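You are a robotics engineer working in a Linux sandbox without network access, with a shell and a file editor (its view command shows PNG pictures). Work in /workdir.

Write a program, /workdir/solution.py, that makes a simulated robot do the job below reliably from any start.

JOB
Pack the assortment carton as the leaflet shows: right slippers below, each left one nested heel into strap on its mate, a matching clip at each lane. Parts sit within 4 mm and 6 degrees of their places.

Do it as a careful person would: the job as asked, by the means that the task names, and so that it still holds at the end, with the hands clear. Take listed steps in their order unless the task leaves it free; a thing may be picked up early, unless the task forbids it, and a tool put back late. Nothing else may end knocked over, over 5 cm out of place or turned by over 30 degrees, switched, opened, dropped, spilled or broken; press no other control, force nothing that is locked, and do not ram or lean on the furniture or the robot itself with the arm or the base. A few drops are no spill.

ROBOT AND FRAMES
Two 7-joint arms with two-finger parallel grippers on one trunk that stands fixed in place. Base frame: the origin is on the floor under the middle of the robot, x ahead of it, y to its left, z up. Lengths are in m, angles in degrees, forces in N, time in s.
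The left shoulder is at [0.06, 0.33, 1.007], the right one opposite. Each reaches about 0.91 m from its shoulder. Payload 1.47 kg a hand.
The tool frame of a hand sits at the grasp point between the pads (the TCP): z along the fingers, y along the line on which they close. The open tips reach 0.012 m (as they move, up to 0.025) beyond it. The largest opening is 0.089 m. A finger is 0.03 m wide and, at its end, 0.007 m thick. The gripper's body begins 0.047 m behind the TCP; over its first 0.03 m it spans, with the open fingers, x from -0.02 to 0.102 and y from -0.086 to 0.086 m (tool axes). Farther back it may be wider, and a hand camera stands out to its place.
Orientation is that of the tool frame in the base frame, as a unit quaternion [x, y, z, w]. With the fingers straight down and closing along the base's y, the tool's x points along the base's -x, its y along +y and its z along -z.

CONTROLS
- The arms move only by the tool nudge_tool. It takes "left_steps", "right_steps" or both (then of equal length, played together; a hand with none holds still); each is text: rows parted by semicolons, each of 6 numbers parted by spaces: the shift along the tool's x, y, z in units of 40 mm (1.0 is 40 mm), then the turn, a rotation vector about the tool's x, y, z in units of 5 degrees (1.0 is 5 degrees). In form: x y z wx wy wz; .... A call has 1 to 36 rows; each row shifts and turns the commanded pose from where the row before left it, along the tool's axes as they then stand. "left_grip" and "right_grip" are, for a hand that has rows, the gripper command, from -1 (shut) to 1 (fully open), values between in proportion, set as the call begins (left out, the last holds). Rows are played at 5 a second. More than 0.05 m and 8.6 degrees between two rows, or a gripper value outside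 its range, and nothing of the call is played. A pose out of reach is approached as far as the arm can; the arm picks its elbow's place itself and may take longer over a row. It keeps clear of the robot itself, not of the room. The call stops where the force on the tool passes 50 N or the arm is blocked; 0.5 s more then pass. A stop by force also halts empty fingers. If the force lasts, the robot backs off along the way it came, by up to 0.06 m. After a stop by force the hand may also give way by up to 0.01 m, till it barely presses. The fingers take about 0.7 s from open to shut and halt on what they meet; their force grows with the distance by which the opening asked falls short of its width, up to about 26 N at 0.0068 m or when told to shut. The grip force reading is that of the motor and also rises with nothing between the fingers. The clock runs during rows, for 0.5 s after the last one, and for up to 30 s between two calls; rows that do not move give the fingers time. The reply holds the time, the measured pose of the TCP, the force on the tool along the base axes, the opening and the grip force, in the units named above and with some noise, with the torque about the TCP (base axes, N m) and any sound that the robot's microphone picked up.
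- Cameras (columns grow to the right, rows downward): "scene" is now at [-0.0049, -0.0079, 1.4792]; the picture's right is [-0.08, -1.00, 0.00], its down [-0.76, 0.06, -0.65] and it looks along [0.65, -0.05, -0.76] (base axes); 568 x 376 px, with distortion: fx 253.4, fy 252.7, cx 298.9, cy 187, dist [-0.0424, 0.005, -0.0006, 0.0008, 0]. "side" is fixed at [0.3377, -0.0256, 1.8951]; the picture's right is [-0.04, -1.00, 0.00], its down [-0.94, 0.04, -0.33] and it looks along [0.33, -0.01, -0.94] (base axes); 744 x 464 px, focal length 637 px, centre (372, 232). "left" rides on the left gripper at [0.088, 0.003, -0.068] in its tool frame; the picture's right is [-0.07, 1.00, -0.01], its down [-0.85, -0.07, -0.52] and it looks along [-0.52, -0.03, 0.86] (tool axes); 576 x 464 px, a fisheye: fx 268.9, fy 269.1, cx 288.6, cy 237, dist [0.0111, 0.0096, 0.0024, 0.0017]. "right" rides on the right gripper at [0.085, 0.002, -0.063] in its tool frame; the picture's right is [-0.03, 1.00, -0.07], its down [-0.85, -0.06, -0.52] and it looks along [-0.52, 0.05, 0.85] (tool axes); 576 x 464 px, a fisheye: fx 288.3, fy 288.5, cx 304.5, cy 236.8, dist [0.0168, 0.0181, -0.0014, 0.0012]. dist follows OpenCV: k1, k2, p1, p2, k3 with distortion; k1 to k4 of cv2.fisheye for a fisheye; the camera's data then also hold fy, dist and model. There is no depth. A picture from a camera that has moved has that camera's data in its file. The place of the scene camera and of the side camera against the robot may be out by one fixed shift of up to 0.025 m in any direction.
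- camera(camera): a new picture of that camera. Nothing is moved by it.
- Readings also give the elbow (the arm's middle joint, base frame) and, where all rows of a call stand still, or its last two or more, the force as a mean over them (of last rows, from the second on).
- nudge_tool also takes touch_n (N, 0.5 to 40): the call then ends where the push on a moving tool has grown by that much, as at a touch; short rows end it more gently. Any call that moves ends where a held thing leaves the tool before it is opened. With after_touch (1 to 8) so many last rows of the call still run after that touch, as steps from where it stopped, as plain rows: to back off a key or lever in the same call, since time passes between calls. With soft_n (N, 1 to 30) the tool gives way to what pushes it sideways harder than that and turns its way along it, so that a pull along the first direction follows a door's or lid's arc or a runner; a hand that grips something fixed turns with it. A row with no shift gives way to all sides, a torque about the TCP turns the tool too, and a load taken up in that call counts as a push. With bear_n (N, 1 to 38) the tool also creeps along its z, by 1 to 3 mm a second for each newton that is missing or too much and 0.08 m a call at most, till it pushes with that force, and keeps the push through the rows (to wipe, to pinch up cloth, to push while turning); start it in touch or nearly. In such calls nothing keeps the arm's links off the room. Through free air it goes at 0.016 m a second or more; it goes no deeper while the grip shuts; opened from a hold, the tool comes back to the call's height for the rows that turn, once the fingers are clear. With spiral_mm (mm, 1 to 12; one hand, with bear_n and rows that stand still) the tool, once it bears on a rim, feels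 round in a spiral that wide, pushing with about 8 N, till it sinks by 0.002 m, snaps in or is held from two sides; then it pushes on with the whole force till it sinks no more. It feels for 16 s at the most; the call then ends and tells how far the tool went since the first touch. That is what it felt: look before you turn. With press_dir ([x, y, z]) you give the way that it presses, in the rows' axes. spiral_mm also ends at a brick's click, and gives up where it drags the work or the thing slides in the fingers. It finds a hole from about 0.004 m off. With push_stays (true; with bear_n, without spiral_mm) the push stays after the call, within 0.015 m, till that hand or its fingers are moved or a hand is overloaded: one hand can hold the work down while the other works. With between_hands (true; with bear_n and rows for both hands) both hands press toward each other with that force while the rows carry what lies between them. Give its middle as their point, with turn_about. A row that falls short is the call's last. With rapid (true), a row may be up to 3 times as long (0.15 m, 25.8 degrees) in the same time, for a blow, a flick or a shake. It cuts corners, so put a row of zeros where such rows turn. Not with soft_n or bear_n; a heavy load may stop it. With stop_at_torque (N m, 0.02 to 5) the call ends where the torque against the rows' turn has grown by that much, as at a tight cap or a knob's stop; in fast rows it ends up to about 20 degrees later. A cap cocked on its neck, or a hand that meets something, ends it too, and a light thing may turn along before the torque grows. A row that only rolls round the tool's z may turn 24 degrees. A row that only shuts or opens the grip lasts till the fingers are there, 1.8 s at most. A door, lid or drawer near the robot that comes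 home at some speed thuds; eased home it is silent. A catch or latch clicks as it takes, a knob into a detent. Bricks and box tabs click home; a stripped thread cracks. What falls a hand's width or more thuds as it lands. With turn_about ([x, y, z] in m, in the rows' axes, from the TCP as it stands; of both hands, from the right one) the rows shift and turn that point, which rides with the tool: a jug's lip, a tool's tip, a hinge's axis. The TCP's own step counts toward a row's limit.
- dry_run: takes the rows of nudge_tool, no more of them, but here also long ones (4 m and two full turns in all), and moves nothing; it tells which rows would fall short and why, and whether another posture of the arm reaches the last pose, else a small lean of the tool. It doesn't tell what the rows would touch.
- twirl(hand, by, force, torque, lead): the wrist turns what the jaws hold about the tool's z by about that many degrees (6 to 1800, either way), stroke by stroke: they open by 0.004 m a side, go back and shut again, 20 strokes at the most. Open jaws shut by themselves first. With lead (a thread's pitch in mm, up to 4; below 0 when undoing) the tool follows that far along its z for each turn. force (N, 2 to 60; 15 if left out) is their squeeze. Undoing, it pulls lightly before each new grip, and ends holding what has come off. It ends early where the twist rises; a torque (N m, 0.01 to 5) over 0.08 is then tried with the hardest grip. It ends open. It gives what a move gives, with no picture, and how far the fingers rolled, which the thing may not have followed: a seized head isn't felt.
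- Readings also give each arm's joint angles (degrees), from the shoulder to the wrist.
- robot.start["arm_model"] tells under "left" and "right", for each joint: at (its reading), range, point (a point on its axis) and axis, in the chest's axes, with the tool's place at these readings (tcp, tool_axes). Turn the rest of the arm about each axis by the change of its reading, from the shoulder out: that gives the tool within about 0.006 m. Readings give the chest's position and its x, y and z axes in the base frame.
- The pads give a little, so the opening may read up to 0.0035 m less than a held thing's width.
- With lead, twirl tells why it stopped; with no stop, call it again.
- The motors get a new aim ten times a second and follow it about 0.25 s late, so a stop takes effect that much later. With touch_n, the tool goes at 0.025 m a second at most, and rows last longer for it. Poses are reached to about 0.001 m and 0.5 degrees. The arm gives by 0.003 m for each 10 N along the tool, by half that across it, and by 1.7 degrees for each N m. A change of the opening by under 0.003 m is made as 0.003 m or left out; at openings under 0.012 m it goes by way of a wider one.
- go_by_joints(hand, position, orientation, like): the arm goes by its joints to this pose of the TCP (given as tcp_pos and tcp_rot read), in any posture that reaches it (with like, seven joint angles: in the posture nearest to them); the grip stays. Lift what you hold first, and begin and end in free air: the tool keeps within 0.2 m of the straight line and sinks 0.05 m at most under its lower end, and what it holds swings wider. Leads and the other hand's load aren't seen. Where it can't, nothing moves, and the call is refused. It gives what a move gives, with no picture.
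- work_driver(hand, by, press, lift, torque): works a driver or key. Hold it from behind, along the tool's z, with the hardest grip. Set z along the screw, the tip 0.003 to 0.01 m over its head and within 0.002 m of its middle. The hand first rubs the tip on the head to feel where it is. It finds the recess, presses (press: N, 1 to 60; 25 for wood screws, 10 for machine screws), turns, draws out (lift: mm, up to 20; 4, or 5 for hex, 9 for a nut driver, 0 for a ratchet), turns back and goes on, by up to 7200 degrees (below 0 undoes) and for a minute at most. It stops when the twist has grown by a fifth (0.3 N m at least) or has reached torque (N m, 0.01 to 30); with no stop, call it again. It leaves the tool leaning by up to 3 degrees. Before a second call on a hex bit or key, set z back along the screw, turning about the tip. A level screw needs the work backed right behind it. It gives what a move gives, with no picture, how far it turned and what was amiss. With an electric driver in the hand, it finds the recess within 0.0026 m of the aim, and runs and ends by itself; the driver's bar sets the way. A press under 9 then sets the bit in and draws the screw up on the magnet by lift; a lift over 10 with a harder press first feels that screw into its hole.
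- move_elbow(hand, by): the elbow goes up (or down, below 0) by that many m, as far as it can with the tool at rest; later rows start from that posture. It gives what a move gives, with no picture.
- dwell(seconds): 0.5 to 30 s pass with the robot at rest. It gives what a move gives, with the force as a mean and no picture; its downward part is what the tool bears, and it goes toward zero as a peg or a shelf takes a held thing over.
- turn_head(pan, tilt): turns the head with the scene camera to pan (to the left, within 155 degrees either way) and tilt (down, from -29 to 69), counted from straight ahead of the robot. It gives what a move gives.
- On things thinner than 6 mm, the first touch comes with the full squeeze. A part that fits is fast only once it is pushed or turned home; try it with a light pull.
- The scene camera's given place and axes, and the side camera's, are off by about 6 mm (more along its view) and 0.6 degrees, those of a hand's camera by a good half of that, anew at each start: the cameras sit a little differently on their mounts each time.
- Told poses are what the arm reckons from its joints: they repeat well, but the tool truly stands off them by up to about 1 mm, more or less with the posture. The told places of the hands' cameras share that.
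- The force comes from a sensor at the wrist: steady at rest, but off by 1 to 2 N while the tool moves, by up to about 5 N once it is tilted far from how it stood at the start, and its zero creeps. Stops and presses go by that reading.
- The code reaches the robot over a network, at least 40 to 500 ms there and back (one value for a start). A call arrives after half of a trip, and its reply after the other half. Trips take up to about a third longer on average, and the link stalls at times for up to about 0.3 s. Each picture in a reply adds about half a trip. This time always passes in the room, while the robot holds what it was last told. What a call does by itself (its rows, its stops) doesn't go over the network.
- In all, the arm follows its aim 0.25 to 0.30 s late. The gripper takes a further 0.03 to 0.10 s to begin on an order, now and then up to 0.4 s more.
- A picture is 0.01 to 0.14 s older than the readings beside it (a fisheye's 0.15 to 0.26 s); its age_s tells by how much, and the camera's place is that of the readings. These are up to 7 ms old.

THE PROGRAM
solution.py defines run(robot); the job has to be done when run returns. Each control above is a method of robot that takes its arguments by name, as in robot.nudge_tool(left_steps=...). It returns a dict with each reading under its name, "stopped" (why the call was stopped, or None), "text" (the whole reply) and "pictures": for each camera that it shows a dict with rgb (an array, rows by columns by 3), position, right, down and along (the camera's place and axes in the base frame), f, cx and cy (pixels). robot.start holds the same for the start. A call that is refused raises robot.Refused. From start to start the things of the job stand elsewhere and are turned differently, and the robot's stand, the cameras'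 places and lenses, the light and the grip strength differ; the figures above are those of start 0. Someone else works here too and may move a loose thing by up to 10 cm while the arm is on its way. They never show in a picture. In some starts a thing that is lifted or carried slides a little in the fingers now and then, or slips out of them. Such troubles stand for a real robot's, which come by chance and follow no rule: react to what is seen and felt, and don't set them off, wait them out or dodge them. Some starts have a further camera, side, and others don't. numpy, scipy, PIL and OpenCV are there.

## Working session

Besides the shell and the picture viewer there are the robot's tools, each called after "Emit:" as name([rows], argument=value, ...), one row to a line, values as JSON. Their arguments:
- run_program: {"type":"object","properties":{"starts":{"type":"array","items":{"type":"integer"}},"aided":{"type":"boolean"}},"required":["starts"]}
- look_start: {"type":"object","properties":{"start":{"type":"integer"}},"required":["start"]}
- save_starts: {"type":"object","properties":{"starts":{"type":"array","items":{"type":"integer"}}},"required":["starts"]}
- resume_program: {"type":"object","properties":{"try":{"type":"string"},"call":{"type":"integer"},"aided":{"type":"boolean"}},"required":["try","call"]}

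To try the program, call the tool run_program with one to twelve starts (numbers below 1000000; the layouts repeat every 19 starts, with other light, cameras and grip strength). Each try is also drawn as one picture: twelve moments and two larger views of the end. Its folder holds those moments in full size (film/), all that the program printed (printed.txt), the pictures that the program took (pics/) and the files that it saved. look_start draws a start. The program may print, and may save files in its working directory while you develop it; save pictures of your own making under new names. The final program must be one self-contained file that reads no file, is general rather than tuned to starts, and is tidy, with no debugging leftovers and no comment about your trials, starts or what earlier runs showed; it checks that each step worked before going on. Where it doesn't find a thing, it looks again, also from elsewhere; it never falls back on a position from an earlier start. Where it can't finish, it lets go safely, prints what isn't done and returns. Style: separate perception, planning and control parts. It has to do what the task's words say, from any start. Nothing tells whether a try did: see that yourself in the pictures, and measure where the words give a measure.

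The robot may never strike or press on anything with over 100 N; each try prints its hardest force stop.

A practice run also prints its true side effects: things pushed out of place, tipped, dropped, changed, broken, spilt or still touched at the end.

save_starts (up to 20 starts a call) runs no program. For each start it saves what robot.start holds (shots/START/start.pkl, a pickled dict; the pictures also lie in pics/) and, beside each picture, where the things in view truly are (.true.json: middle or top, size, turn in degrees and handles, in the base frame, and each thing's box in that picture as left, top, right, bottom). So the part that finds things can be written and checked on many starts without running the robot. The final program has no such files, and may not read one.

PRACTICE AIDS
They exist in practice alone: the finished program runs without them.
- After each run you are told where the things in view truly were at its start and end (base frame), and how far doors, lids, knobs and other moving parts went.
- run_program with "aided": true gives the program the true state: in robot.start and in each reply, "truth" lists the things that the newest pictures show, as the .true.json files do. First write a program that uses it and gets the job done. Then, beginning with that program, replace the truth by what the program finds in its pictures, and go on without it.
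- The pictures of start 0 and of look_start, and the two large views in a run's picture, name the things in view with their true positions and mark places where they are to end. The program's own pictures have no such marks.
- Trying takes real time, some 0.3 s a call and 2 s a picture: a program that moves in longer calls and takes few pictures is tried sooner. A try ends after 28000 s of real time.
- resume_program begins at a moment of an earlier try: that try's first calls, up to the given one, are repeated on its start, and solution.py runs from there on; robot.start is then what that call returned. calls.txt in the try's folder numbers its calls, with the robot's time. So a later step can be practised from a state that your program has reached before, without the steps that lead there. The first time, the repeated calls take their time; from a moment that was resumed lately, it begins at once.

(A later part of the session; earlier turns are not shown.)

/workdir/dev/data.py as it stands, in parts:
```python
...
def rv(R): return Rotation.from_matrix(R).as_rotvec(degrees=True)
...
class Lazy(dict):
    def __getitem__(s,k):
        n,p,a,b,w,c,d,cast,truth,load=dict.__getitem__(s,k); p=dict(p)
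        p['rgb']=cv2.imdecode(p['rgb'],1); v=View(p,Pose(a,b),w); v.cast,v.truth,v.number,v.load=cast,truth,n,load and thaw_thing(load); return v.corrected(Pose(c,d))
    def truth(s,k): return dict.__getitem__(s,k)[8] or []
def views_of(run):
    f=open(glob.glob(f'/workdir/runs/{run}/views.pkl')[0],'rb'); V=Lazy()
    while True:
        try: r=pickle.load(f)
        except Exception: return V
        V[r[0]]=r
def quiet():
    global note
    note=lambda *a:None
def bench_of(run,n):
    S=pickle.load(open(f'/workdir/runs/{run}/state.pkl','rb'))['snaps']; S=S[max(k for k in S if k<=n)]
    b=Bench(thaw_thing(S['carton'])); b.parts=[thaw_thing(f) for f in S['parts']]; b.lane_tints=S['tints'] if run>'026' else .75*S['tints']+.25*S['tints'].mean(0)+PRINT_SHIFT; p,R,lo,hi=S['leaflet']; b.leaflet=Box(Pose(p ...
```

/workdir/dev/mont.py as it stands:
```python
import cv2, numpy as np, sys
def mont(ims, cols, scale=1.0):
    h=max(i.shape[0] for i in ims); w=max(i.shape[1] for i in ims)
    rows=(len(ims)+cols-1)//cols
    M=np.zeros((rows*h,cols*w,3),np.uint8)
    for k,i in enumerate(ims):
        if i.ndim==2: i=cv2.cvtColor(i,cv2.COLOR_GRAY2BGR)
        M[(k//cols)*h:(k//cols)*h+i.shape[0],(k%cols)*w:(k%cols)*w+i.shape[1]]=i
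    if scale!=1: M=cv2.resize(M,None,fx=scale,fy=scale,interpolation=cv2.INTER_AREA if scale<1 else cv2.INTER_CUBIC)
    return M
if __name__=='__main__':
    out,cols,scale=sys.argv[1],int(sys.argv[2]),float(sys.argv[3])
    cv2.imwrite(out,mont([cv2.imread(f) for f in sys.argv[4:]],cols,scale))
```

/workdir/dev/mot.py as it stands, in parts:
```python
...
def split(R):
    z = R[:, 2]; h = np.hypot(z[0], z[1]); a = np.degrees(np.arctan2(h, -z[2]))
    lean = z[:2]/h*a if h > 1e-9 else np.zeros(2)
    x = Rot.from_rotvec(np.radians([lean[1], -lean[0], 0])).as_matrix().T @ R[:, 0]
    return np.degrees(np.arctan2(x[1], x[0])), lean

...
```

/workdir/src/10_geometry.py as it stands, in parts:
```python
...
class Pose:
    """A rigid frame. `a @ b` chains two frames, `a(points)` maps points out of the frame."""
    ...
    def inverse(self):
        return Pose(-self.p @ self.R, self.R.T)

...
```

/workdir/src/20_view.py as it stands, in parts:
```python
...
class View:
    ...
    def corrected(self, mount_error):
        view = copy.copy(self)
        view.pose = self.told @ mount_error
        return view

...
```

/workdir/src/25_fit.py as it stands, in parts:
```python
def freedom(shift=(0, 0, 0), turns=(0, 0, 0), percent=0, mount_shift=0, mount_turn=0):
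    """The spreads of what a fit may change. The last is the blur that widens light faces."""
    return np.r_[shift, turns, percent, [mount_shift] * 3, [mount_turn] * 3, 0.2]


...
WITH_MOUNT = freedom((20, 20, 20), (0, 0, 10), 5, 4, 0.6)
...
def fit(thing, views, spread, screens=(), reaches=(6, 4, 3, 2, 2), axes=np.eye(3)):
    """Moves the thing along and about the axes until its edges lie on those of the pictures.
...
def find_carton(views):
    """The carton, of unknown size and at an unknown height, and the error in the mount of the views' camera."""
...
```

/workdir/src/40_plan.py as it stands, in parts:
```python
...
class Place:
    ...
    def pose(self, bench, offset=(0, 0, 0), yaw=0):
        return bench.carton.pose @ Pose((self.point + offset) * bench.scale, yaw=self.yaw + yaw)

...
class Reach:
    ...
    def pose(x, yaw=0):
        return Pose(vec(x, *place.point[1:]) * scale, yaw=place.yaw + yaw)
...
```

View /workdir/v/a.png

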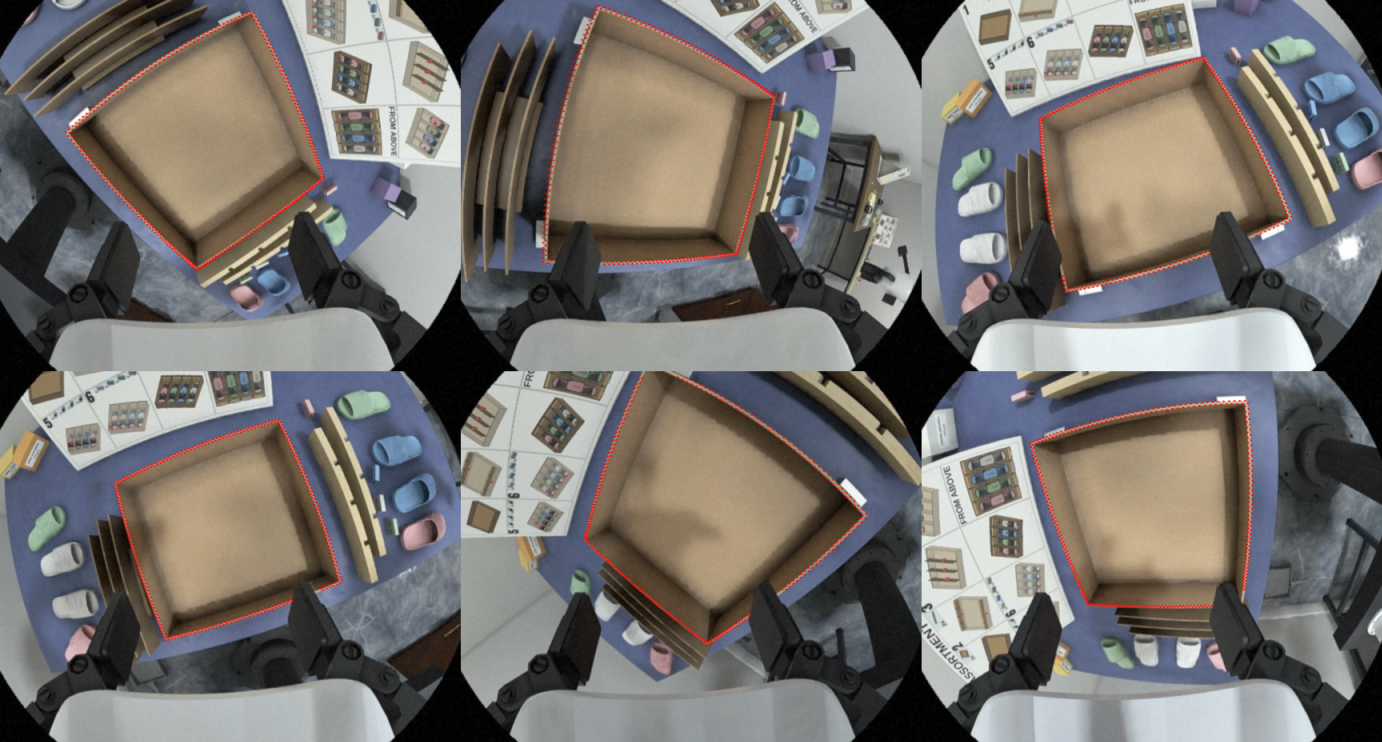

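```bash
cd /workdir; cat > dev/t22.py <<'E'
from data import *
quiet()
for run in sys.argv[1:]:
  V=views_of(run); ks=sorted(V)
  vs=[V[k].corrected(Pose()) for k in ks[:6]]
  c,m=find_carton(vs); print(run,c.pose.p,c.pose.yaw,c.scale,c.match)
  for k in ks[:12]:
    v=V[k].corrected(Pose())
    c1,(w,)=fit(c,[v],freedom(mount_shift=8,mount_turn=1.5),reaches=(8,6,5,4,3,3,2,2))
    e=w.told.inverse@w.pose
    print(k,'%.2f'%c1.match,'cam',e.p,rv(e.R),'base',w.pose.p-w.told.p,rv(w.pose.R@w.told.R.T),v.focal,dict.__getitem__(V,k)[1].get('age_s'))
E
cd dev; python t22.py 033_start145 $(cd ../runs; ls -d *start107); cd ..; cat src/60_arm.py
```

```text
033_start145 [701.3  40.5 742.5] 3.218294990700094 0.9946716470895396 0.9301118419225771
10 0.89 cam [-0.7 -1.4  5.3] [-0.1 -0.1  0.2] base [ 1.3 -1.6 -5.1] [ 0.   0.  -0.2] [265.7 265.9] 0.21
12 0.94 cam [-0.4 -0.5  5.3] [ 0.1 -0.2  0.3] base [ 0.8 -0.1 -5.3] [ 0.2  0.1 -0.3] [265.7 265.9] 0.21
14 0.89 cam [-2.  -1.2  5.3] [-0.  -0.   0.3] base [ 2.7  1.  -5. ] [ 0.1 -0.  -0.3] [265.7 265.9] 0.234
16 0.94 cam [-1.  -0.9  5.2] [-0.  -0.1  0.3] base [ 0.8  0.1 -5.3] [ 0.1 -0.  -0.3] [265.7 265.9] 0.217
18 0.95 cam [-1.3 -0.8  5.6] [ 0.  -0.1  0.3] base [ 0.8  0.3 -5.7] [ 0.  -0.1 -0.3] [265.7 265.9] 0.207
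20 0.91 cam [-1.6 -0.7  5.3] [ 0.  -0.   0.3] base [ 1.5  2.5 -4.7] [-0.   0.1 -0.3] [265.7 265.9] 0.221
23 0.89 cam [ 3.2 -0.4 -2.3] [ 0.1 -0.1 -0.3] base [2.8 0.  2.8] [0.1 0.2 0.3] [273.6 273.9] 0.195
25 0.89 cam [-1.2 -0.4 -4.4] [ 0.5  0.1 -0.4] base [0.4 3.5 2.9] [ 0.  -0.2  0.6] [273.6 273.9] 0.205
27 0.87 cam [-0.3  2.3 -1.2] [ 0.2 -0.  -0.3] base [-2.4  0.8  0.5] [-0.1 -0.3  0.2] [273.6 273.9] 0.185
29 0.92 cam [ 0.1  1.4 -2.2] [ 0.4  0.1 -0.2] base [-1.3  0.1  2.2] [-0.2 -0.4  0.1] [273.6 273.9] 0.206
31 0.89 cam [ 0.4  1.6 -1.3] [0.5 0.2 0.1] base [-1.4 -0.   1.6] [-0.5 -0.1 -0.2] [273.6 273.9] 0.209
33 0.86 cam [-1.   4.2 -1.4] [ 0.8  0.1 -0. ] base [0.6 2.8 3.6] [-0.8  0.2 -0.1] [273.6 273.9] 0.179
022_start107 [701.4  39.1 743. ] 3.301196255823903 0.9885677529307536 0.7685517339579536
10 0.75 cam [1.4 1.4 4.3] [ 0.  -0.3 -0.1] base [ 2.6 -3.  -2.6] [ 0.   0.3 -0.1] [284.  284.3] 0.187
12 0.79 cam [2.2 2.1 4.6] [ 0.1 -0.6  0.1] base [ 1.3 -3.2 -4.3] [0.4 0.4 0. ] [284.  284.3] 0.178
14 0.71 cam [0.6 1.6 4.6] [ 0.  -0.3  0. ] base [ 0.6 -1.7 -4.5] [0.3 0.  0.1] [284.  284.3] 0.179
16 0.78 cam [1.9 1.7 4.7] [ 0.  -0.5  0. ] base [-0.8 -2.9 -4.4] [0.5 0.1 0. ] [284.  284.3] 0.171
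18 0.82 cam [1.6 1.4 4.9] [ 0.  -0.4  0. ] base [-2.  -1.3 -4.8] [ 0.4 -0.2  0. ] [284.  284.3] 0.196
20 0.69 cam [1.1 1.5 4.7] [ 0.  -0.4  0. ] base [-1.6  2.5 -4. ] [ 0.2 -0.3 -0.2] [284.  284.3] 0.174
23 0.91 cam [2.  0.4 4.6] [-0.   0.   0.5] base [ 1.1 -3.5 -3.4] [-0.1 -0.2 -0.4] [268.  268.3] 0.22
25 0.92 cam [ 2.2 -0.4  4.2] [ 0.1 -0.1  0.6] base [ 0.4 -3.9 -2.7] [ 0.  -0.4 -0.5] [268.  268.3] 0.211
27 0.88 cam [ 1.2 -1.   4. ] [0.2 0.1 0.5] base [ 1.9 -0.6 -3.8] [ 0.1 -0.1 -0.6] [268.  268.3] 0.202
29 0.93 cam [ 1.6 -0.9  3.4] [ 0.2 -0.1  0.4] base [ 0.3 -1.1 -3.7] [ 0.1 -0.2 -0.5] [268.  268.3] 0.204
31 0.89 cam [-1.8 -0.9  3. ] [ 0.2 -0.1  0.4] base [ 2.3  2.3 -1.7] [-0.1  0.1 -0.4] [268.  268.3] 0.215
33 0.86 cam [-2.7  0.3  3.7] [ 0.1 -0.2  0.3] base [ 3.7  1.7 -2. ] [-0.  -0.  -0.4] [268.  268.3] 0.207
023_start107 [688.4  82.5 750.1] 3.925777979102842 0.992307826085622 0.6365958230972897
10 0.54 cam [-10.2  -6.9  -0.2] [-3.8  2.6 -0.8] base [ 7.9  9.4 -0.3] [-2.   4.   1.3] [268.  268.3] 0.206
12 0.11 cam [ 1.6  0.5 -2.1] [-0.1  0.3 -0. ] base [ 0.5 -2.1  1.7] [-0.2  0.1  0.2] [268.  268.3] 0.197
19 0.00 cam [0. 0. 0.] [0. 0. 0.] base [0. 0. 0.] [0. 0. 0.] [268.  268.3] 0.199
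26 0.07 cam [ 2.7 -0.4 -2.8] [-0.1  0.4 -0.2] base [ 1.4 -3.3  1.6] [-0.2  0.   0.4] [268.  268.3] 0.219
33 0.00 cam [0. 0. 0.] [0. 0. 0.] base [0. 0. 0.] [0. 0. 0.] [268.  268.3] 0.204
39 0.03 cam [ 0.8  0.  -1. ] [ 0.   0.1 -0. ] base [ 0.4 -1.1  0.7] [-0.1 -0.   0.1] [268.  268.3] 0.202
46 0.00 cam [0. 0. 0.] [0. 0. 0.] base [0. 0. 0.] [0. 0. 0.] [268.  268.3] 0.22
52 0.08 cam [ 0.1  0.2 -0.3] [-0.  0.  0.] base [ 0.  -0.3  0.3] [-0.  0.  0.] [268.  268.3] 0.218
59 0.00 cam [0. 0. 0.] [0. 0. 0.] base [0. 0. 0.] [0. 0. 0.] [268.  268.3] 0.202
65 0.04 cam [ 2.  -2.1 -0.9] [ 0.2  0.1 -0.5] base [ 1.9 -2.3 -0.5] [ 0.1 -0.3  0.4] [268.  268.3] 0.203
73 0.08 cam [-0.3 -1.6  2.3] [ 0.3 -0.3 -0.2] base [ 0.1  0.5 -2.8] [ 0.3 -0.3 -0. ] [268.  268.3] 0.227
79 0.15 cam [ 3.9 -2.7 -2.5] [ 0.2  0.5 -0.5] base [ 3.  -4.5 -0.1] [-0.2 -0.3  0.6] [268.  268.3] 0.205
024_start107 [701.5  39.2 743. ] 3.24910193533067 0.9887879703928117 0.7672191192857002
10 0.75 cam [1.5 1.3 4.2] [ 0.  -0.4 -0. ] base [ 2.7 -2.8 -2.5] [ 0.   0.3 -0.2] [284.  284.3] 0.187
12 0.79 cam [2.1 2.  4.5] [ 0.1 -0.5  0.1] base [ 1.3 -3.1 -4.2] [ 0.4  0.4 -0. ] [284.  284.3] 0.178
14 0.71 cam [0.4 1.5 4.5] [ 0.  -0.2  0. ] base [ 0.6 -1.4 -4.5] [0.2 0.  0.1] [284.  284.3] 0.179
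16 0.78 cam [1.8 1.6 4.6] [ 0.  -0.5  0.1] base [-0.7 -2.8 -4.3] [ 0.5  0.1 -0. ] [284.  284.3] 0.171
18 0.82 cam [1.6 1.4 4.8] [ 0.  -0.4  0.1] base [-1.9 -1.3 -4.7] [ 0.4 -0.2 -0.1] [284.  284.3] 0.196
20 0.68 cam [0.6 1.4 4.6] [ 0.  -0.3  0.1] base [-1.1  2.7 -3.9] [ 0.1 -0.2 -0.2] [284.  284.3] 0.174
23 0.91 cam [2.1 0.4 4.3] [-0.  -0.   0.5] base [ 1.2 -3.4 -3.2] [-0.  -0.2 -0.4] [268.  268.3] 0.213
25 0.92 cam [ 2.1 -0.4  4.3] [ 0.1 -0.1  0.6] base [ 0.3 -3.8 -2.8] [ 0.1 -0.3 -0.5] [268.  268.3] 0.228
27 0.89 cam [ 0.9 -1.   4.1] [0.2 0.1 0.6] base [ 2.1 -0.4 -3.8] [ 0.1 -0.1 -0.6] [268.  268.3] 0.219
29 0.93 cam [ 1.2 -0.8  3.2] [ 0.3 -0.1  0.5] base [ 0.4 -0.7 -3.4] [ 0.  -0.2 -0.5] [268.  268.3] 0.197
31 0.89 cam [-1.7 -0.8  3.1] [ 0.3 -0.1  0.4] base [ 2.1  2.4 -1.8] [-0.1  0.1 -0.5] [268.  268.3] 0.198
33 0.85 cam [-2.2  1.   3.5] [ 0.1 -0.3  0.4] base [ 3.2  2.2 -1.6] [-0.  -0.  -0.5] [268.  268.3] 0.223
025_start107 [691.4  40.4 749.9] 3.20577099594501 0.9803309480807784 0.809713340838009
283 0.88 cam [ 0.5  8.  -1.4] [0.1 0.1 0.7] base [-8.2 -0.3 -0.1] [ 0.  -0.1 -0.7] [268.  268.3] 0.197
285 0.64 cam [ 0.8  1.  -2.9] [ 0.  -0.2  0.6] base [-0.3 -0.9  3. ] [ 0.   0.  -0.6] [268.  268.3] 0.226
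289 0.70 cam [ 1.7  1.5 -5.4] [-0.2 -0.3  0.2] base [-0.3 -1.9  5.6] [ 0.2  0.2 -0.3] [268.  268.3] 0.207
291 0.65 cam [ 1.9  1.4 -4.9] [-0.2 -0.2  0.2] base [-0.3 -2.1  5. ] [ 0.2  0.2 -0.3] [268.  268.3] 0.209
293 0.56 cam [ 1.9  3.5 -4. ] [-0.2 -0.4  0.1] base [-2.6 -2.   4.6] [ 0.4  0.2 -0.2] [268.  268.3] 0.212
299 0.44 cam [ 0.5 -0.6 -3.1] [ 0.2 -0.   0.5] base [ 0.7 -0.7  3.1] [-0.  -0.2 -0.5] [268.  268.3] 0.213
301 0.41 cam [ 1.6  0.6 -4.3] [ 0.2 -0.3  0.5] base [-0.4 -1.8  4.3] [ 0.2 -0.2 -0.5] [268.  268.3] 0.195
303 0.47 cam [ 2.1  2.  -4.4] [-0.3 -0.2  0.7] base [-1.7 -2.4  4.4] [ 0.2  0.3 -0.7] [268.  268.3] 0.22
306 0.69 cam [ 2.4 -1.2 -3.6] [ 0.4 -0.6  0.8] base [ 2.3 -2.2  3.1] [ 0.4 -0.3 -1. ] [268.  268.3] 0.221
310 0.74 cam [ 0.9  1.5 -5.4] [-0.3 -0.3  0.5] base [-0.3 -1.2  5.6] [ 0.2  0.3 -0.5] [268.  268.3] 0.226
312 0.67 cam [ 2.2  1.3 -4.9] [-0.3 -0.2  0.5] base [-0.2 -2.4  5. ] [ 0.1  0.3 -0.5] [268.  268.3] 0.218
314 0.51 cam [ 2.4  2.4 -4.9] [-0.3 -0.4  0.4] base [-1.3 -2.6  5.2] [ 0.3  0.3 -0.5] [268.  268.3] 0.22
032_start107 [701.4  39.1 743. ] 3.315464377974762 0.9885836316245986 0.7691621832611226
10 0.75 cam [1.3 1.4 4.3] [ 0.  -0.3 -0.1] base [ 2.6 -3.  -2.6] [ 0.   0.3 -0.1] [284.  284.3] 0.187
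12 0.79 cam [2.1 2.2 4.6] [ 0.1 -0.6  0. ] base [ 1.2 -3.2 -4.3] [0.4 0.4 0. ] [284.  284.3] 0.178
14 0.71 cam [0.7 1.6 4.6] [ 0.  -0.3 -0. ] base [ 0.5 -1.7 -4.6] [0.3 0.  0.1] [284.  284.3] 0.179
16 0.78 cam [1.9 1.7 4.7] [ 0.  -0.5  0. ] base [-0.7 -2.9 -4.4] [0.5 0.1 0. ] [284.  284.3] 0.171
18 0.82 cam [1.6 1.4 5. ] [ 0.  -0.4 -0. ] base [-2.  -1.3 -4.8] [ 0.4 -0.2  0. ] [284.  284.3] 0.186
20 0.69 cam [0.7 1.4 4.7] [ 0.  -0.3  0. ] base [-1.2  2.6 -4. ] [ 0.2 -0.2 -0.1] [284.  284.3] 0.187
23 0.91 cam [1.9 0.5 4.5] [0.  0.  0.4] base [ 1.  -3.5 -3.4] [-0.  -0.2 -0.3] [268.  268.3] 0.211
25 0.92 cam [ 2.  -0.3  4.4] [ 0.1 -0.1  0.5] base [ 0.2 -3.8 -3.1] [ 0.  -0.3 -0.4] [268.  268.3] 0.226
27 0.89 cam [ 1.1 -0.9  4.3] [0.2 0.1 0.5] base [ 2.  -0.5 -4. ] [ 0.1 -0.1 -0.5] [268.  268.3] 0.216
29 0.94 cam [ 1.2 -0.7  3.3] [ 0.3 -0.1  0.4] base [ 0.3 -0.7 -3.5] [ 0.  -0.2 -0.5] [268.  268.3] 0.205
31 0.89 cam [-1.7 -0.8  3. ] [ 0.3 -0.1  0.4] base [ 2.1  2.3 -1.7] [-0.1  0.1 -0.4] [268.  268.3] 0.22
33 0.85 cam [-2.3  0.6  3.4] [ 0.1 -0.3  0.3] base [ 3.3  1.8 -1.7] [ 0.  -0.  -0.4] [268.  268.3] 0.201


# ======================================================================================================
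# Control
# ======================================================================================================


class Arm:
    """One arm with its gripper and its camera."""

    def __init__(self, robot, side):
        self.robot, self.side = robot, side
        self.sign = 1 if side == 'left' else -1
        self.reach = Reach(self.sign)
        self.rest = Pose((560, 520 * self.sign, 990), hand_rotation(20 * self.sign))
        self.offset, self.mount_error, self.cast = np.zeros(3), Pose(), np.zeros(2)
        self.load = self.held = self.grasp = self.taken_at = None  # `held` is the load's pose in the hand's frame
        self.wait(0.5)
        self.mount = self.pose.inverse @ self._picture().told

    def _call(self, control, **arguments):
        """Works one of the robot's controls and takes its readings. Returns why it stopped short, or None."""
        try:
            reply = control(**arguments)
        except self.robot.Refused as refusal:
            raise Trouble(f'the robot refused a move: {refusal}') from refusal

        def reading(name):
            return np.array(reply[f'{self.side}_{name}'], float)
        self.pose = Pose(1000 * reading('tcp_pos') + self.offset, Rotation.from_quat(reading('tcp_rot')).as_matrix())
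        self.opening, self.squeeze = 1000 * float(reading('grip_width')), float(reading('grasp_force'))
        self.joints = reading('joint angles')
        self.force = reading('contact_force'); heard(self, reply)  #dev
        return reply['stopped'] or ('it fell short' if 'out of reach' in reply['text'] else None)

    def _picture(self):
        return View(self.robot.camera(camera=self.side)['pictures'][self.side], self.pose, self.opening)

    def correct(self, offset, mount_error):
        """Takes in how far the hand and its camera stand off where they are told to be."""
        self.pose, self.offset, self.mount_error = self.pose.shifted(offset - self.offset), offset, mount_error

    def wait(self, seconds):
        self._call(self.robot.dwell, seconds=seconds)

    def look(self):
        view = self._picture()
        view.told = view.told.shifted(self.offset)
        view.hand, view.cast = view.told @ self.mount.inverse, self.cast
        keep(self, view)  #dev
        return view.corrected(self.mount_error)

    @property
    def wound_up(self):
        return abs(self.joints[2]) > 50 or abs(self.joints[4]) > 80 or self.joints[5] < 0

    def viewpoint(self, target, distance, heading, lean):
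        """The pose that aims the camera at the target; the hand leans out or in as far as the reach demands."""
        for extra in sorted(range(-39, 40, 3), key=abs):
            R = hand_rotation(heading, vec(*lean) + extra * self.reach.outward(target)[:2])
            pose = Pose(target - R @ self.mount((0, -0.1 * distance, distance)), R)
            if self.reach.slack(pose) > 15 and not self.reach.cramped(pose):
                break
        return self.reach.nearest(pose)

    def _path(self, poses, step, swing):
        """Poses along straight lines. The camera side never swings through the wrist's dead zone at the back."""
        path = []
        for start, end in zip((self.pose,) + poses, poses):
            h0, h1 = (self.reach.azimuth(pose.p) + self.reach.twist(pose) for pose in (start, end))
            l0, l1 = (heading_and_lean(pose.R)[1] for pose in (start, end))
            count = int(np.ceil(max(np.linalg.norm(end.p - start.p) / step,
                                    (abs(h1 - h0) + np.linalg.norm(l1 - l0)) / swing, 1)))
            path += [Pose(start.p + t * (end.p - start.p), hand_rotation(h0 + t * (h1 - h0), l0 + t * (l1 - l0)))
                     for t in np.arange(1, count + 1) / count]
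        return path

    def _play(self, path, grip=None, **options):
        """Plays the path. Returns why the robot stopped short, or None."""
        if grip is not None:
            options[f'{self.side}_grip'] = float(np.clip(2 * grip / WIDE - 1, -1, 1))
        while path:
            rows, start = [], self.pose
            for before, after in zip([start] + path, path[:36]):
                change = before.inverse @ after
                spin = Rotation.from_matrix(change.R).as_rotvec(degrees=True)
                rows.append(' '.join('%.5f' % value for value in np.r_[change.p / 40, spin / 5]))
            stopped = self._call(self.robot.nudge_tool, **{f'{self.side}_steps': '; '.join(rows)}, **options)
            slid = stopped and 'left the tool' in stopped
            if slid or self.load and not self.holds(self.grasp):
                self.wait(0.5)
            if self.load:
                self.load.pose = (self.pose if slid or self.holds(self.grasp) else start) @ self.held
                if not self.holds(self.grasp):
                    self.load = None
                    raise Trouble('the part has slipped out of the fingers')
            if not stopped:
                path = path[36:]
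            elif slid:
                gaps = [np.linalg.norm(pose.p - self.pose.p) + 3 * angle_of(pose.R.T @ self.pose.R) for pose in path]
                ahead = min(np.argmin(gaps[:36]) + 1, len(path) - 1)
                path = self._path((path[ahead],), 25, 7) + path[ahead + 1:]
            else:
                return stopped
        return None

    def go(self, *poses, step=35, swing=7, settle=0, grip=None):
        """Moves through free air."""
        path = self._path(poses, step, swing)
        stopped = self._play(path + path[-1:] * settle, grip)
        if stopped or np.linalg.norm(self.pose.p - poses[-1].p) > (4 if settle else 6): note('MISS', stopped, poses[-1].inverse(self.pose.p), self.joints.round())  #dev
        if stopped:
            raise Trouble(f'the {self.side} hand did not get where it was sent')
        if settle and np.linalg.norm(self.pose.p - poses[-1].p) > 2:
            self.wait(0.5)

    def feel(self, pose, force, step=4):
        """Moves toward the pose until the hand meets this force twice at one spot. Returns how far it stayed short."""
        short = np.inf
        for _ in range(4):
            stopped = self._play(self._path((pose,), step, 3), touch_n=force)
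            before, short = short, np.linalg.norm(pose.p - self.pose.p)
            if not stopped or before - short < 1.5:
                break
        if stopped or _ or short > 1.8: note('  felt', pose.inverse(self.pose.p), rv(pose.R.T @ self.pose.R), _, bool(stopped))  #dev
        return short

    def wipe(self, pose, force):
        """Moves toward the pose while it bears down with this force."""
        self._play([self.pose] * 3 + self._path((pose,), 4, 2), bear_n=force, press_dir=(-self.pose.R[2]).tolist(),
                   touch_n=force + 12)

    def grip(self, opening):
        """Opens or shuts the fingers until they are there or squeeze something."""
        for _ in range(3):
            self._play([self.pose] * 5, opening)
            if abs(self.opening - opening) < 3.5 or self.opening > opening and self.squeeze > 5:
                break

    def holds(self, grasp):
        return 0.4 * grasp.width < self.opening < grasp.width + 3 and self.squeeze > 1.2

    def fly(self, pose, height, grip=None):
        """Goes to the pose, crossing the table no lower than the height, or higher if the load hangs far down."""
        way = [pose]
        if self.load:
            droop = max(step.p[2] - self.load.moved(step @ self.held).lowest
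                        for step in [self.pose] + self._path((pose,), 100, 10))
            height += max(0, droop - 65)
        if np.linalg.norm((pose.p - self.pose.p)[:2]) > 12 or angle_of(pose.R.T @ self.pose.R) > 8:
            way = [self.reach.nearest(end.shifted(Z * (height - end.p[2])))
                   for end in (self.pose, pose) if end.p[2] < height - 1] + way
        self.go(*way, step=25 if self.load else 40, settle=3, grip=grip)

    def unwind(self, pose):
        """Goes to the pose in a plain posture, with the wrist far from its limits."""
        self._call(self.robot.go_by_joints, hand=self.side, position=(pose.p / 1000).tolist(),
                   orientation=Rotation.from_matrix(pose.R).as_quat().tolist(),
                   like=[20 * self.sign, 15, 0, 100, 0, 65, 0])
        self.wait(0.5)
        note('unwound', pose.inverse(self.pose.p), self.joints.round())  #dev
```

```bash
cd /workdir; cat > dev/t23.py <<'E'
from data import *
quiet()
for d in sorted(glob.glob('/workdir/runs/'+sys.argv[1])):
  run=d.split('/')[-1]
  try: V=views_of(run); ks=sorted(V); b=bench_of(run,70)
  except Exception: continue
  if ks[0]>15: continue
  T=[t for k in ks[:24] for t in V.truth(k)]
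  z=[t['centre'][2]*1e3-t['size'][2]*500 for t in T if 'piece' in t['name']][:1]
  s=[max(t['size'])*1e3/290 for t in T if 'piece' in t['name']][:1]
  out=[run,'L%d'%(int(run[9:])%19),'%.1f %.3f'%(z[0],s[0]) if z else '']
  for kk in (ks[:6],ks[6:12]):
    vs=[V[k].corrected(Pose()) for k in kk]
    c,ws=fit(b.carton,vs,WITH_MOUNT,reaches=(8,6,5,4,3,3,2,2))
    one=[fit(c,[v],freedom(mount_shift=8,mount_turn=1.5),reaches=(4,3,3,2,2)) for v in ws]
    e=np.array([np.r_[(w.told.inverse@w.pose).p,rv((w.told.inverse@w.pose).R)] for _,(w,) in one])
    out+=['| %.1f %.3f y%.2f m%.2f %.2f sd %.1f %.2f'%(c.pose.p[2],c.scale,c.pose.yaw,c.match,np.mean([t.match for t,_ in one])-c.match,np.linalg.norm(e.std(0)[:3]),np.linalg.norm(e.std(0)[3:]))]
  print(*out)
E
cd dev; python t23.py '03*'; head -30 ../runs/033_start145/calls.txt | cut -c1-200 | tail -8
```

```text
030_start116 L2 739.5 1.028 | 738.9 1.029 y-6.06 m0.82 -0.02 sd 0.6 0.11 | 739.2 1.032 y-6.14 m0.88 -0.01 sd 0.7 0.11
030_start117 L3 748.5 0.983 | 748.0 0.984 y-6.38 m0.80 -0.01 sd 0.8 0.13 | 748.5 0.983 y-6.01 m0.90 -0.01 sd 0.7 0.12
030_start118 L4 745.5 0.986 | 744.6 0.990 y-0.67 m0.85 0.00 sd 0.8 0.13 | 745.4 0.985 y-0.23 m0.88 -0.01 sd 0.5 0.10
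030_start119 L5 734.0 1.003 | 731.5 1.009 y3.13 m0.88 -0.00 sd 0.7 0.10 | 734.2 1.003 y3.35 m0.79 -0.00 sd 1.3 0.21
030_start120 L6 734.0 1.007 | 733.8 1.009 y-9.23 m0.75 -0.01 sd 0.9 0.17 | 733.1 1.008 y-9.53 m0.87 -0.01 sd 0.8 0.13
030_start121 L7 735.5 1.024 | 735.0 1.023 y-3.72 m0.88 -0.01 sd 1.0 0.17 | 734.7 1.025 y-3.46 m0.88 -0.00 sd 0.5 0.09
030_start122 L8 731.5 1.024 | 731.4 1.022 y-4.80 m0.86 -0.01 sd 0.4 0.07 | 731.7 1.021 y-4.76 m0.66 -0.00 sd 1.3 0.23
030_start123 L9 738.5 0.983 | 738.7 0.979 y-0.67 m0.80 -0.02 sd 0.4 0.08 | 738.4 0.982 y-0.73 m0.92 -0.01 sd 0.6 0.10
031_start124 L10 733.5 0.993 | 733.6 0.993 y-3.67 m0.78 -0.01 sd 0.7 0.12 | 733.4 0.992 y-3.82 m0.90 -0.01 sd 0.5 0.09
031_start125 L11 732.5 0.972 | 732.2 0.970 y-3.78 m0.85 -0.02 sd 0.9 0.15 | 732.2 0.977 y-3.57 m0.76 -0.00 sd 1.2 0.21
031_start126 L12 743.5 0.990 | 742.7 0.995 y3.31 m0.79 -0.00 sd 0.9 0.16 | 742.9 0.993 y3.61 m0.82 -0.01 sd 0.6 0.10
031_start127 L13 734.0 1.041 | 734.4 1.038 y-8.44 m0.85 -0.00 sd 0.7 0.12 | 736.2 1.038 y-8.24 m0.69 0.01 sd 0.7 0.13
031_start128 L14 746.0 1.014 | 745.1 1.014 y-1.70 m0.88 -0.00 sd 0.6 0.10 | 746.0 1.014 y-1.78 m0.90 -0.01 sd 0.9 0.15
031_start129 L15 744.0 1.045 | 742.6 1.048 y-3.73 m0.76 -0.01 sd 0.8 0.12 | 743.6 1.049 y-3.68 m0.86 -0.01 sd 0.7 0.10
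031_start130 L16 742.5 1.031 | 743.2 1.031 y-5.80 m0.85 -0.01 sd 0.5 0.10 | 742.9 1.032 y-5.73 m0.77 -0.00 sd 1.1 0.18
031_start134 L1 735.5 0.983 | 734.9 0.982 y-4.83 m0.86 -0.01 sd 1.2 0.18 | 735.3 0.982 y-4.96 m0.83 -0.01 sd 0.8 0.14
032_start1 L1 735.5 0.983 | 735.3 0.983 y-5.07 m0.94 -0.02 sd 0.6 0.10 | 735.6 0.988 y-5.30 m0.90 0.00 sd 0.8 0.14
032_start102 L7 735.5 1.024 | 734.2 1.023 y-3.34 m0.91 -0.01 sd 0.6 0.11 | 735.2 1.026 y-3.31 m0.81 -0.01 sd 0.7 0.13
032_start104 L9 738.5 0.983 | 737.9 0.982 y-0.97 m0.80 -0.01 sd 0.6 0.11 | 738.5 0.979 y-1.04 m0.89 -0.01 sd 0.7 0.12
032_start105 L10 733.5 0.993 | 732.9 0.991 y-3.71 m0.82 -0.00 sd 0.7 0.10 | 733.4 0.996 y-3.44 m0.91 -0.01 sd 0.8 0.13
032_start107 L12 743.5 0.990 | 743.0 0.988 y3.31 m0.77 -0.01 sd 0.5 0.10 | 743.8 0.982 y4.08 m0.88 0.02 sd 1.6 0.25
032_start19 L0 736.0 1.000 | 735.0 0.998 y-1.47 m0.86 -0.01 sd 0.6 0.07 | 736.6 0.995 y-1.34 m0.83 -0.01 sd 1.1 0.17
032_start2 L2 739.5 1.028 | 739.7 1.027 y-6.26 m0.81 -0.01 sd 0.9 0.15 | 739.2 1.030 y-6.00 m0.87 -0.01 sd 0.6 0.11
032_start4 L4 745.5 0.986 | 744.9 0.988 y-0.11 m0.90 0.00 sd 0.9 0.16 | 746.0 0.985 y0.66 m0.86 0.00 sd 1.7 0.25
033_start135 L2 739.5 1.028 | 739.5 1.032 y-6.02 m0.87 -0.01 sd 0.6 0.11 | 738.9 1.037 y-5.79 m0.84 -0.01 sd 0.6 0.09
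033_start136 L3 748.5 0.983 | 748.0 0.987 y-6.28 m0.78 -0.01 sd 0.5 0.09 | 747.9 0.988 y-6.30 m0.86 -0.02 sd 0.6 0.10
033_start137 L4 745.5 0.986 | 745.0 0.986 y0.04 m0.82 -0.01 sd 0.7 0.13 | 745.3 0.986 y-0.02 m0.87 -0.01 sd 0.6 0.10
033_start138 L5 734.0 1.003 | 732.9 1.004 y2.77 m0.83 -0.01 sd 0.5 0.09 | 734.2 0.997 y2.72 m0.91 -0.01 sd 0.7 0.11
033_start139 L6 734.0 1.007 | 734.0 1.013 y-9.83 m0.86 -0.01 sd 0.9 0.15 | 734.0 1.010 y-9.61 m0.87 -0.01 sd 1.1 0.20
033_start140 L7 735.5 1.024 | 735.1 1.027 y-3.32 m0.87 -0.01 sd 0.4 0.07 | 735.0 1.021 y-3.26 m0.83 -0.01 sd 1.0 0.16
033_start141 L8 731.5 1.024 | 731.1 1.024 y-5.07 m0.77 0.00 sd 1.2 0.21 | 730.7 1.031 y-4.54 m0.85 0.00 sd 0.9 0.15
033_start142 L9 738.5 0.983 | 738.3 0.978 y-0.65 m0.92 -0.01 sd 0.5 0.07 | 738.9 0.980 y-0.59 m0.87 -0.01 sd 0.9 0.15
033_start143 L10 733.5 0.993 | 734.5 0.990 y-4.22 m0.91 -0.01 sd 0.6 0.10 | 734.8 0.998 y-3.60 m0.80 0.05 sd 1.4 0.20
033_start144 L11 732.5 0.972 | 732.0 0.975 y-3.39 m0.85 -0.01 sd 2.0 0.35 | 733.3 0.972 y-3.58 m0.72 0.00 sd 1.0 0.19
033_start145 L12 743.5 0.990 | 742.5 0.995 y3.22 m0.93 -0.01 sd 0.6 0.10 | 748.3 0.980 y2.68 m0.73 0.16 sd 2.4 0.39
033_start19 L0 736.0 1.000 | 735.2 0.997 y-1.51 m0.86 -0.01 sd 0.5 0.08 | 736.1 1.000 y-1.36 m0.83 -0.01 sd 1.1 0.17
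23 46.9 s camera
24 50.0 s nudge_tool
25 50.2 s camera
26 53.7 s nudge_tool
27 53.8 s camera
28 55.8 s nudge_tool
29 56.0 s camera
30 59.1 s nudge_tool
```

```bash
cd /workdir; cat > dev/t24.py <<'E'
from data import *
quiet()
run=sys.argv[1]; V=views_of(run); ks=sorted(V); b=bench_of(run,70)
R=[V[k].corrected(Pose()) for k in ks[:6]]; L=[V[k].corrected(Pose()) for k in ks[6:12]]
c,_=fit(b.carton,R,WITH_MOUNT,reaches=(8,6,5,4,3,3,2,2))
for drop in [None]+list(range(6)):
    c2,w=fit(c,[v for i,v in enumerate(L) if i!=drop],WITH_MOUNT,reaches=(6,5,4,3,3,2,2))
    print(drop,c2.pose.p,'%.2f %.3f %.2f'%(c2.pose.yaw,c2.scale,c2.match))
for df in (0.98,0.99,1,1.01,1.02):
  for dc in ((0,0),(3,0),(-3,0),(0,3),(0,-3)):
    M=[copy.copy(v) for v in L]
    for v in M: v.focal=v.focal*df; v.centre=v.centre+dc
    c2,w=fit(c,M,WITH_MOUNT,reaches=(8,6,5,4,3,3,2,2))
    print('%.2f'%c2.match,end=' ')
  print()
E
cd dev; python t24.py 033_start145; cd ..; cat dev/spy.py; ./seg 033_start145 0 55 170 | grep -v "T\[" | head; grep -n "unwound" runs/033_start145/log.txt runs/033_start143/log.txt runs/033_start142/log.txt
```

```text
None [698.9  39.9 748.2] 2.68 0.980 0.73
0 [698.6  39.4 748.2] 2.58 0.983 0.78
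1 [699.1  40.5 747.7] 2.49 0.971 0.81
2 [698.9  40.3 748.8] 2.66 0.971 0.75
3 [699.1  39.6 747.9] 2.52 0.981 0.70
4 [698.8  40.2 747.2] 2.04 0.990 0.73
5 [698.7  40.1 748. ] 2.40 0.982 0.73
0.73 0.73 0.73 0.72 0.72 
0.73 0.74 0.73 0.73 0.73 
0.73 0.74 0.74 0.74 0.73 
0.73 0.74 0.74 0.73 0.73 
0.72 0.71 0.73 0.72 0.72 

import pickle, time
np.set_printoptions(suppress=True, linewidth=200, precision=1)
LOG = open('log.txt', 'w'); STATE = dict(n=0, t=0, t0=time.time())
def note(*a):
    s = ' '.join(str(x) for x in a); print('%d|%.0f' % (STATE['n'], STATE['t']), '\n   '.join(' '.join(l.split()) for l in s.split('\n')).replace('[ ', '['), file=LOG, flush=True)
def rv(R): return Rotation.from_matrix(R).as_rotvec(degrees=True)
KEYS = {END_PIECE: 'piece', DIVIDER: 'divider', RIGHT_SLIPPER: 'right-foot', LEFT_SLIPPER: 'left-foot', CLIP: 'clip'}
COL = ['pink', 'green', 'blue', 'white']
def name(t): return KEYS.get(t.shape, '?').replace('-foot', '') + ('' if t.lane is None else '-' + COL[t.lane])
def true_of(f, T):
    c = [t for t in T if KEYS.get(f.shape, '?') in t['name'] and (f.lane is None or COL[f.lane] in t['name'])]
    return min(c, key=lambda t: np.linalg.norm(vec(*t['centre'])*1e3 - f.middle), default=None)
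def versus(f, *views):
    t = true_of(f, [t for v in views for t in getattr(v, 'truth', None) or []])
    if t is None: return '-'
    return 'T%s y%.1f t%d' % ((vec(*t['centre'])*1e3 - f.middle) @ f.pose.R, wrap(t['yaw'] - f.pose.yaw, f.shape.period), t['tilt'])
def heard(arm, r):
    arm.text = r['text']
    extra = {k: v for k, v in r.items() if not k.startswith(('left', 'right', 'chest', 'head', 'truth', 'pictures', 'text', 'time', 'stop'))}
    if r['stopped'] and 'as much' not in r['stopped']: note('STOP', r['stopped'][:70], 'w%.1f' % arm.opening, arm.force, np.round(r[arm.side + '_joint angles']))
    if extra: note('EXTRA', str(extra)[:150])
    odd = [l for l in r['text'].split('\n') if l.strip() and not l.startswith(('left_', 'right_', 'chest', 'head', 'time_s')) and l != r['stopped'] and 'joints allow' not in l and 'as much as' not in l and 'left the tool' not in l]
    if odd: note('TEXT', ' / '.join(odd)[:300], arm.joints.round())
class Spy:
    def __init__(s, robot): s.r = robot; s.Refused = robot.Refused; s.start = robot.start
    def __getattr__(s, k):
        def call(**kw):
            STATE['n'] += 1; r = getattr(s.r, k)(**kw); STATE['t'] = r.get('time_s', STATE['t'])
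            if k == 'camera': s.last = r
            return r
        return call
VIEWS = None
def keep(arm, view):
    global VIEWS
    r = arm.robot.last; view.truth, view.number = r.get('truth'), STATE['n']; VIEWS = VIEWS or open('views.pkl', 'wb')
    p = dict(r['pictures'][arm.side]); p['rgb'] = cv2.imencode('.jpg', np.asarray(p['rgb'], np.uint8), [cv2.IMWRITE_JPEG_QUALITY, 93, cv2.IMWRITE_JPEG_SAMPLING_FACTOR, cv2.IMWRITE_JPEG_SAMPLING_FACTOR_444])[1]
    pickle.dump((STATE['n'], p, view.hand.p, view.hand.R, view.opening, arm.mount_error.p, arm.mount_error.R, view.cast, view.truth, arm.load and freeze(arm.load)), VIEWS); VIEWS.flush()
def thaw_thing(f):
    t = Thing({v: k for k, v in KEYS.items()}.get(f[0], CARTON), Pose(f[1], f[2]), f[3], f[4]); t.lane = f[5]; return t
def thaw_more(b, S):
    if 'spots' in S: b.missing = [thaw_thing(f) for f in S['missing']]; b.spots = S['spots']; b.fixtures = [Box(Pose(p, R), lo, hi) for p, R, lo, hi in S['fixtures']]
def freeze(t): return (KEYS.get(t.shape), t.pose.p, t.pose.R, t.scale, t.match, t.lane)
def snapshot(P):
    b = P.bench
    STATE.setdefault('snaps', {})[STATE['n']] = dict(carton=freeze(b.carton), parts=[freeze(t) for t in b.parts], tints=b.lane_tints, leaflet=(b.leaflet.pose.p, b.leaflet.pose.R, b.leaflet.low, b.leaflet.high),
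        missing=[freeze(t) for t in b.missing], spots=list(b.spots), fixtures=[(x.pose.p, x.pose.R, x.low, x.high) for x in b.fixtures],
        arms={a.side: (a.mount.p, a.mount.R, a.mount_error.p, a.mount_error.R, a.cast) for a in P.arms}, offsets={a.side: a.offset for a in P.arms})
    pickle.dump(STATE, open('state.pkl', 'wb'))
def verdict(P):
    if not P.bench or not P.bench.leaflet: return
    b = P.bench; snapshot(P)
    if not any(a.load for a in P.arms):
        for a in P.arms: P.park(a)
    T = P.arms[0].robot.camera(camera='scene').get('truth'); worst = 0; out = []
    for place in P.places:
        f = Thing(place.shape, place.pose(b), b.scale); f.lane = place.lane; part = P.part_for(place); t = true_of(f, T or [])
        if t:
            e = (vec(*t['centre'])*1e3 - f.at(0, -1.0*(place.shape in SLIPPERS), f.shape.size[2]/2)) @ b.carton.pose.R; a = np.hypot(wrap(t['yaw'] - f.pose.yaw, f.shape.period), t['tilt']); d = np.linalg.norm(e)
        elif part: (d, a), e = place.error(b, part), 'own'
        else: d, a, e = 99, 99, 'lost'
        worst = max(worst, d/4, a/6); out.append('\n%s %s d%.1f a%.1f%s' % (name(f), e, d, a, ' BAD' if d > 4 or a > 6 else ''))
    note('VERDICT', 'OK' if worst < 1 else 'FAIL', '%.2f' % worst, 'real %.0fs' % (time.time() - STATE['t0']), *out)
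20|33 found [701.3 40.5 742.5] 3.22 0.9945 0.93
33|62 found [699.1 40.5 747.7] 2.51 0.9714 0.75
47|92 survey -1
clip-white 0.50 [673 -263 745] -
runs/033_start145/log.txt:1:6|8 unwound [0. 0.1 0.3] [-18. 12. -3. 99. 1. 70. -1.]
runs/033_start145/log.txt:2:8|12 unwound [0.2 -0.2 -0.3] [-1. 13. -22. 98. 5. 70. -4.]
runs/033_start145/log.txt:56:137|316 unwound [-1. -0.1 0.4] [-20. 12. -1. 98. 0. 70. -1.]
runs/033_start145/log.txt:90:192|451 unwound [0.5 -0.2 0.1] [-2. 13. -20. 98. 5. 70. -4.]
runs/033_start145/log.txt:111:222|511 unwound [0.4 0.3 0.2] [-3. 12. -20. 98. 5. 70. -4.]
runs/033_start145/log.txt:172:333|736 unwound [-1.1 0. 0.1] [-20. 12. -1. 98. 0. 70. -1.]
runs/033_start145/log.txt:261:493|1030 unwound [0.5 0. 0. ] [-2. 13. -21. 98. 5. 70. -4.]
runs/033_start145/log.txt:284:535|1155 unwound [0.2 0. 0.3] [-2. 13. -21. 98. 5. 70. -4.]
runs/033_start145/log.txt:322:598|1284 unwound [-1.1 -0.2 0.5] [-20. 12. -1. 98. 0. 70. -1.]
runs/033_start145/log.txt:323:601|1291 unwound [0.2 0.6 0.2] [-2. 12. -21. 99. 5. 70. -4.]
runs/033_start145/log.txt:410:752|1675 unwound [0.6 0.4 -0.2] [-2. 13. -21. 98. 5. 70. -4.]
runs/033_start145/log.txt:451:807|1786 unwound [0.3 0.3 0.2] [-4. 12. -19. 98. 4. 70. -4.]
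runs/033_start145/log.txt:496:888|1979 unwound [0.1 0. 0.2] [-2. 12. -21. 99. 4. 70. -4.]
runs/033_start145/log.txt:571:993|2223 unwound [0.4 0.2 -0.1] [-3. 12. -20. 98. 4. 70. -4.]
runs/033_start145/log.txt:603:1051|2373 unwound [0.5 0.1 0. ] [-2. 13. -21. 98. 5. 70. -4.]
runs/033_start145/log.txt:638:1089|2452 unwound [-0.1 -0.2 0.5] [-5. 12. -18. 99. 4. 70. -4.]
runs/033_start145/log.txt:685:1171|2652 unwound [0.8 0.3 -0.1] [-2. 12. -21. 99. 5. 70. -4.]
runs/033_start143/log.txt:1:6|7 unwound [0.2 0.3 -0.3] [-20. 12. -1. 99. 0. 70. -1.]
runs/033_start143/log.txt:2:8|11 unwound [0.1 -0.1 0.1] [-1. 12. -22. 99. 5. 70. -4.]
runs/033_start143/log.txt:139:257|549 unwound [-0.3 -1.3 0.3] [-20. 12. -1. 99. 0. 70. -1.]
runs/033_start143/log.txt:181:334|696 unwound [-0.5 0.6 0.5] [-1. 13. -22. 98. 5. 70. -4.]
runs/033_start143/log.txt:264:479|962 unwound [-0.4 -0.9 -0.3] [-20. 12. -1. 99. 0. 70. -1.]
runs/033_start143/log.txt:292:525|1051 unwound [-0.6 0.4 -0.3] [-1. 12. -22. 99. 5. 70. -4.]
runs/033_start142/log.txt:1:6|7 unwound [-0.4 -0.1 -0.3] [-19. 12. -2. 99. 0. 69. -1.]
runs/033_start142/log.txt:2:8|12 unwound [0.2 0.2 -0.3] [-0. 13. -23. 98. 5. 70. -5.]
runs/033_start142/log.txt:102:212|439 unwound [-0.1 -0.2 0.1] [-20. 12. -1. 98. 0. 70. -1.]
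runs/033_start142/log.txt:137:279|566 unwound [-0.5 -0.3 0.3] [-2. 12. -20. 99. 5. 70. -4.]
runs/033_start142/log.txt:168:339|684 unwound [-0.1 -0.4 0.1] [-19. 12. -2. 99. 0. 70. -1.]
runs/033_start142/log.txt:169:342|692 unwound [0.1 -0.5 -0.1] [-1. 12. -22. 99. 5. 70. -4.]
runs/033_start142/log.txt:256:497|996 unwound [0. -0.3 0.1] [-2. 13. -22. 98. 5. 70. -4.]
runs/033_start142/log.txt:277:531|1071 unwound [-0.1 0.4 0.1] [-20. 12. -1. 99. 0. 70. -1.]
```

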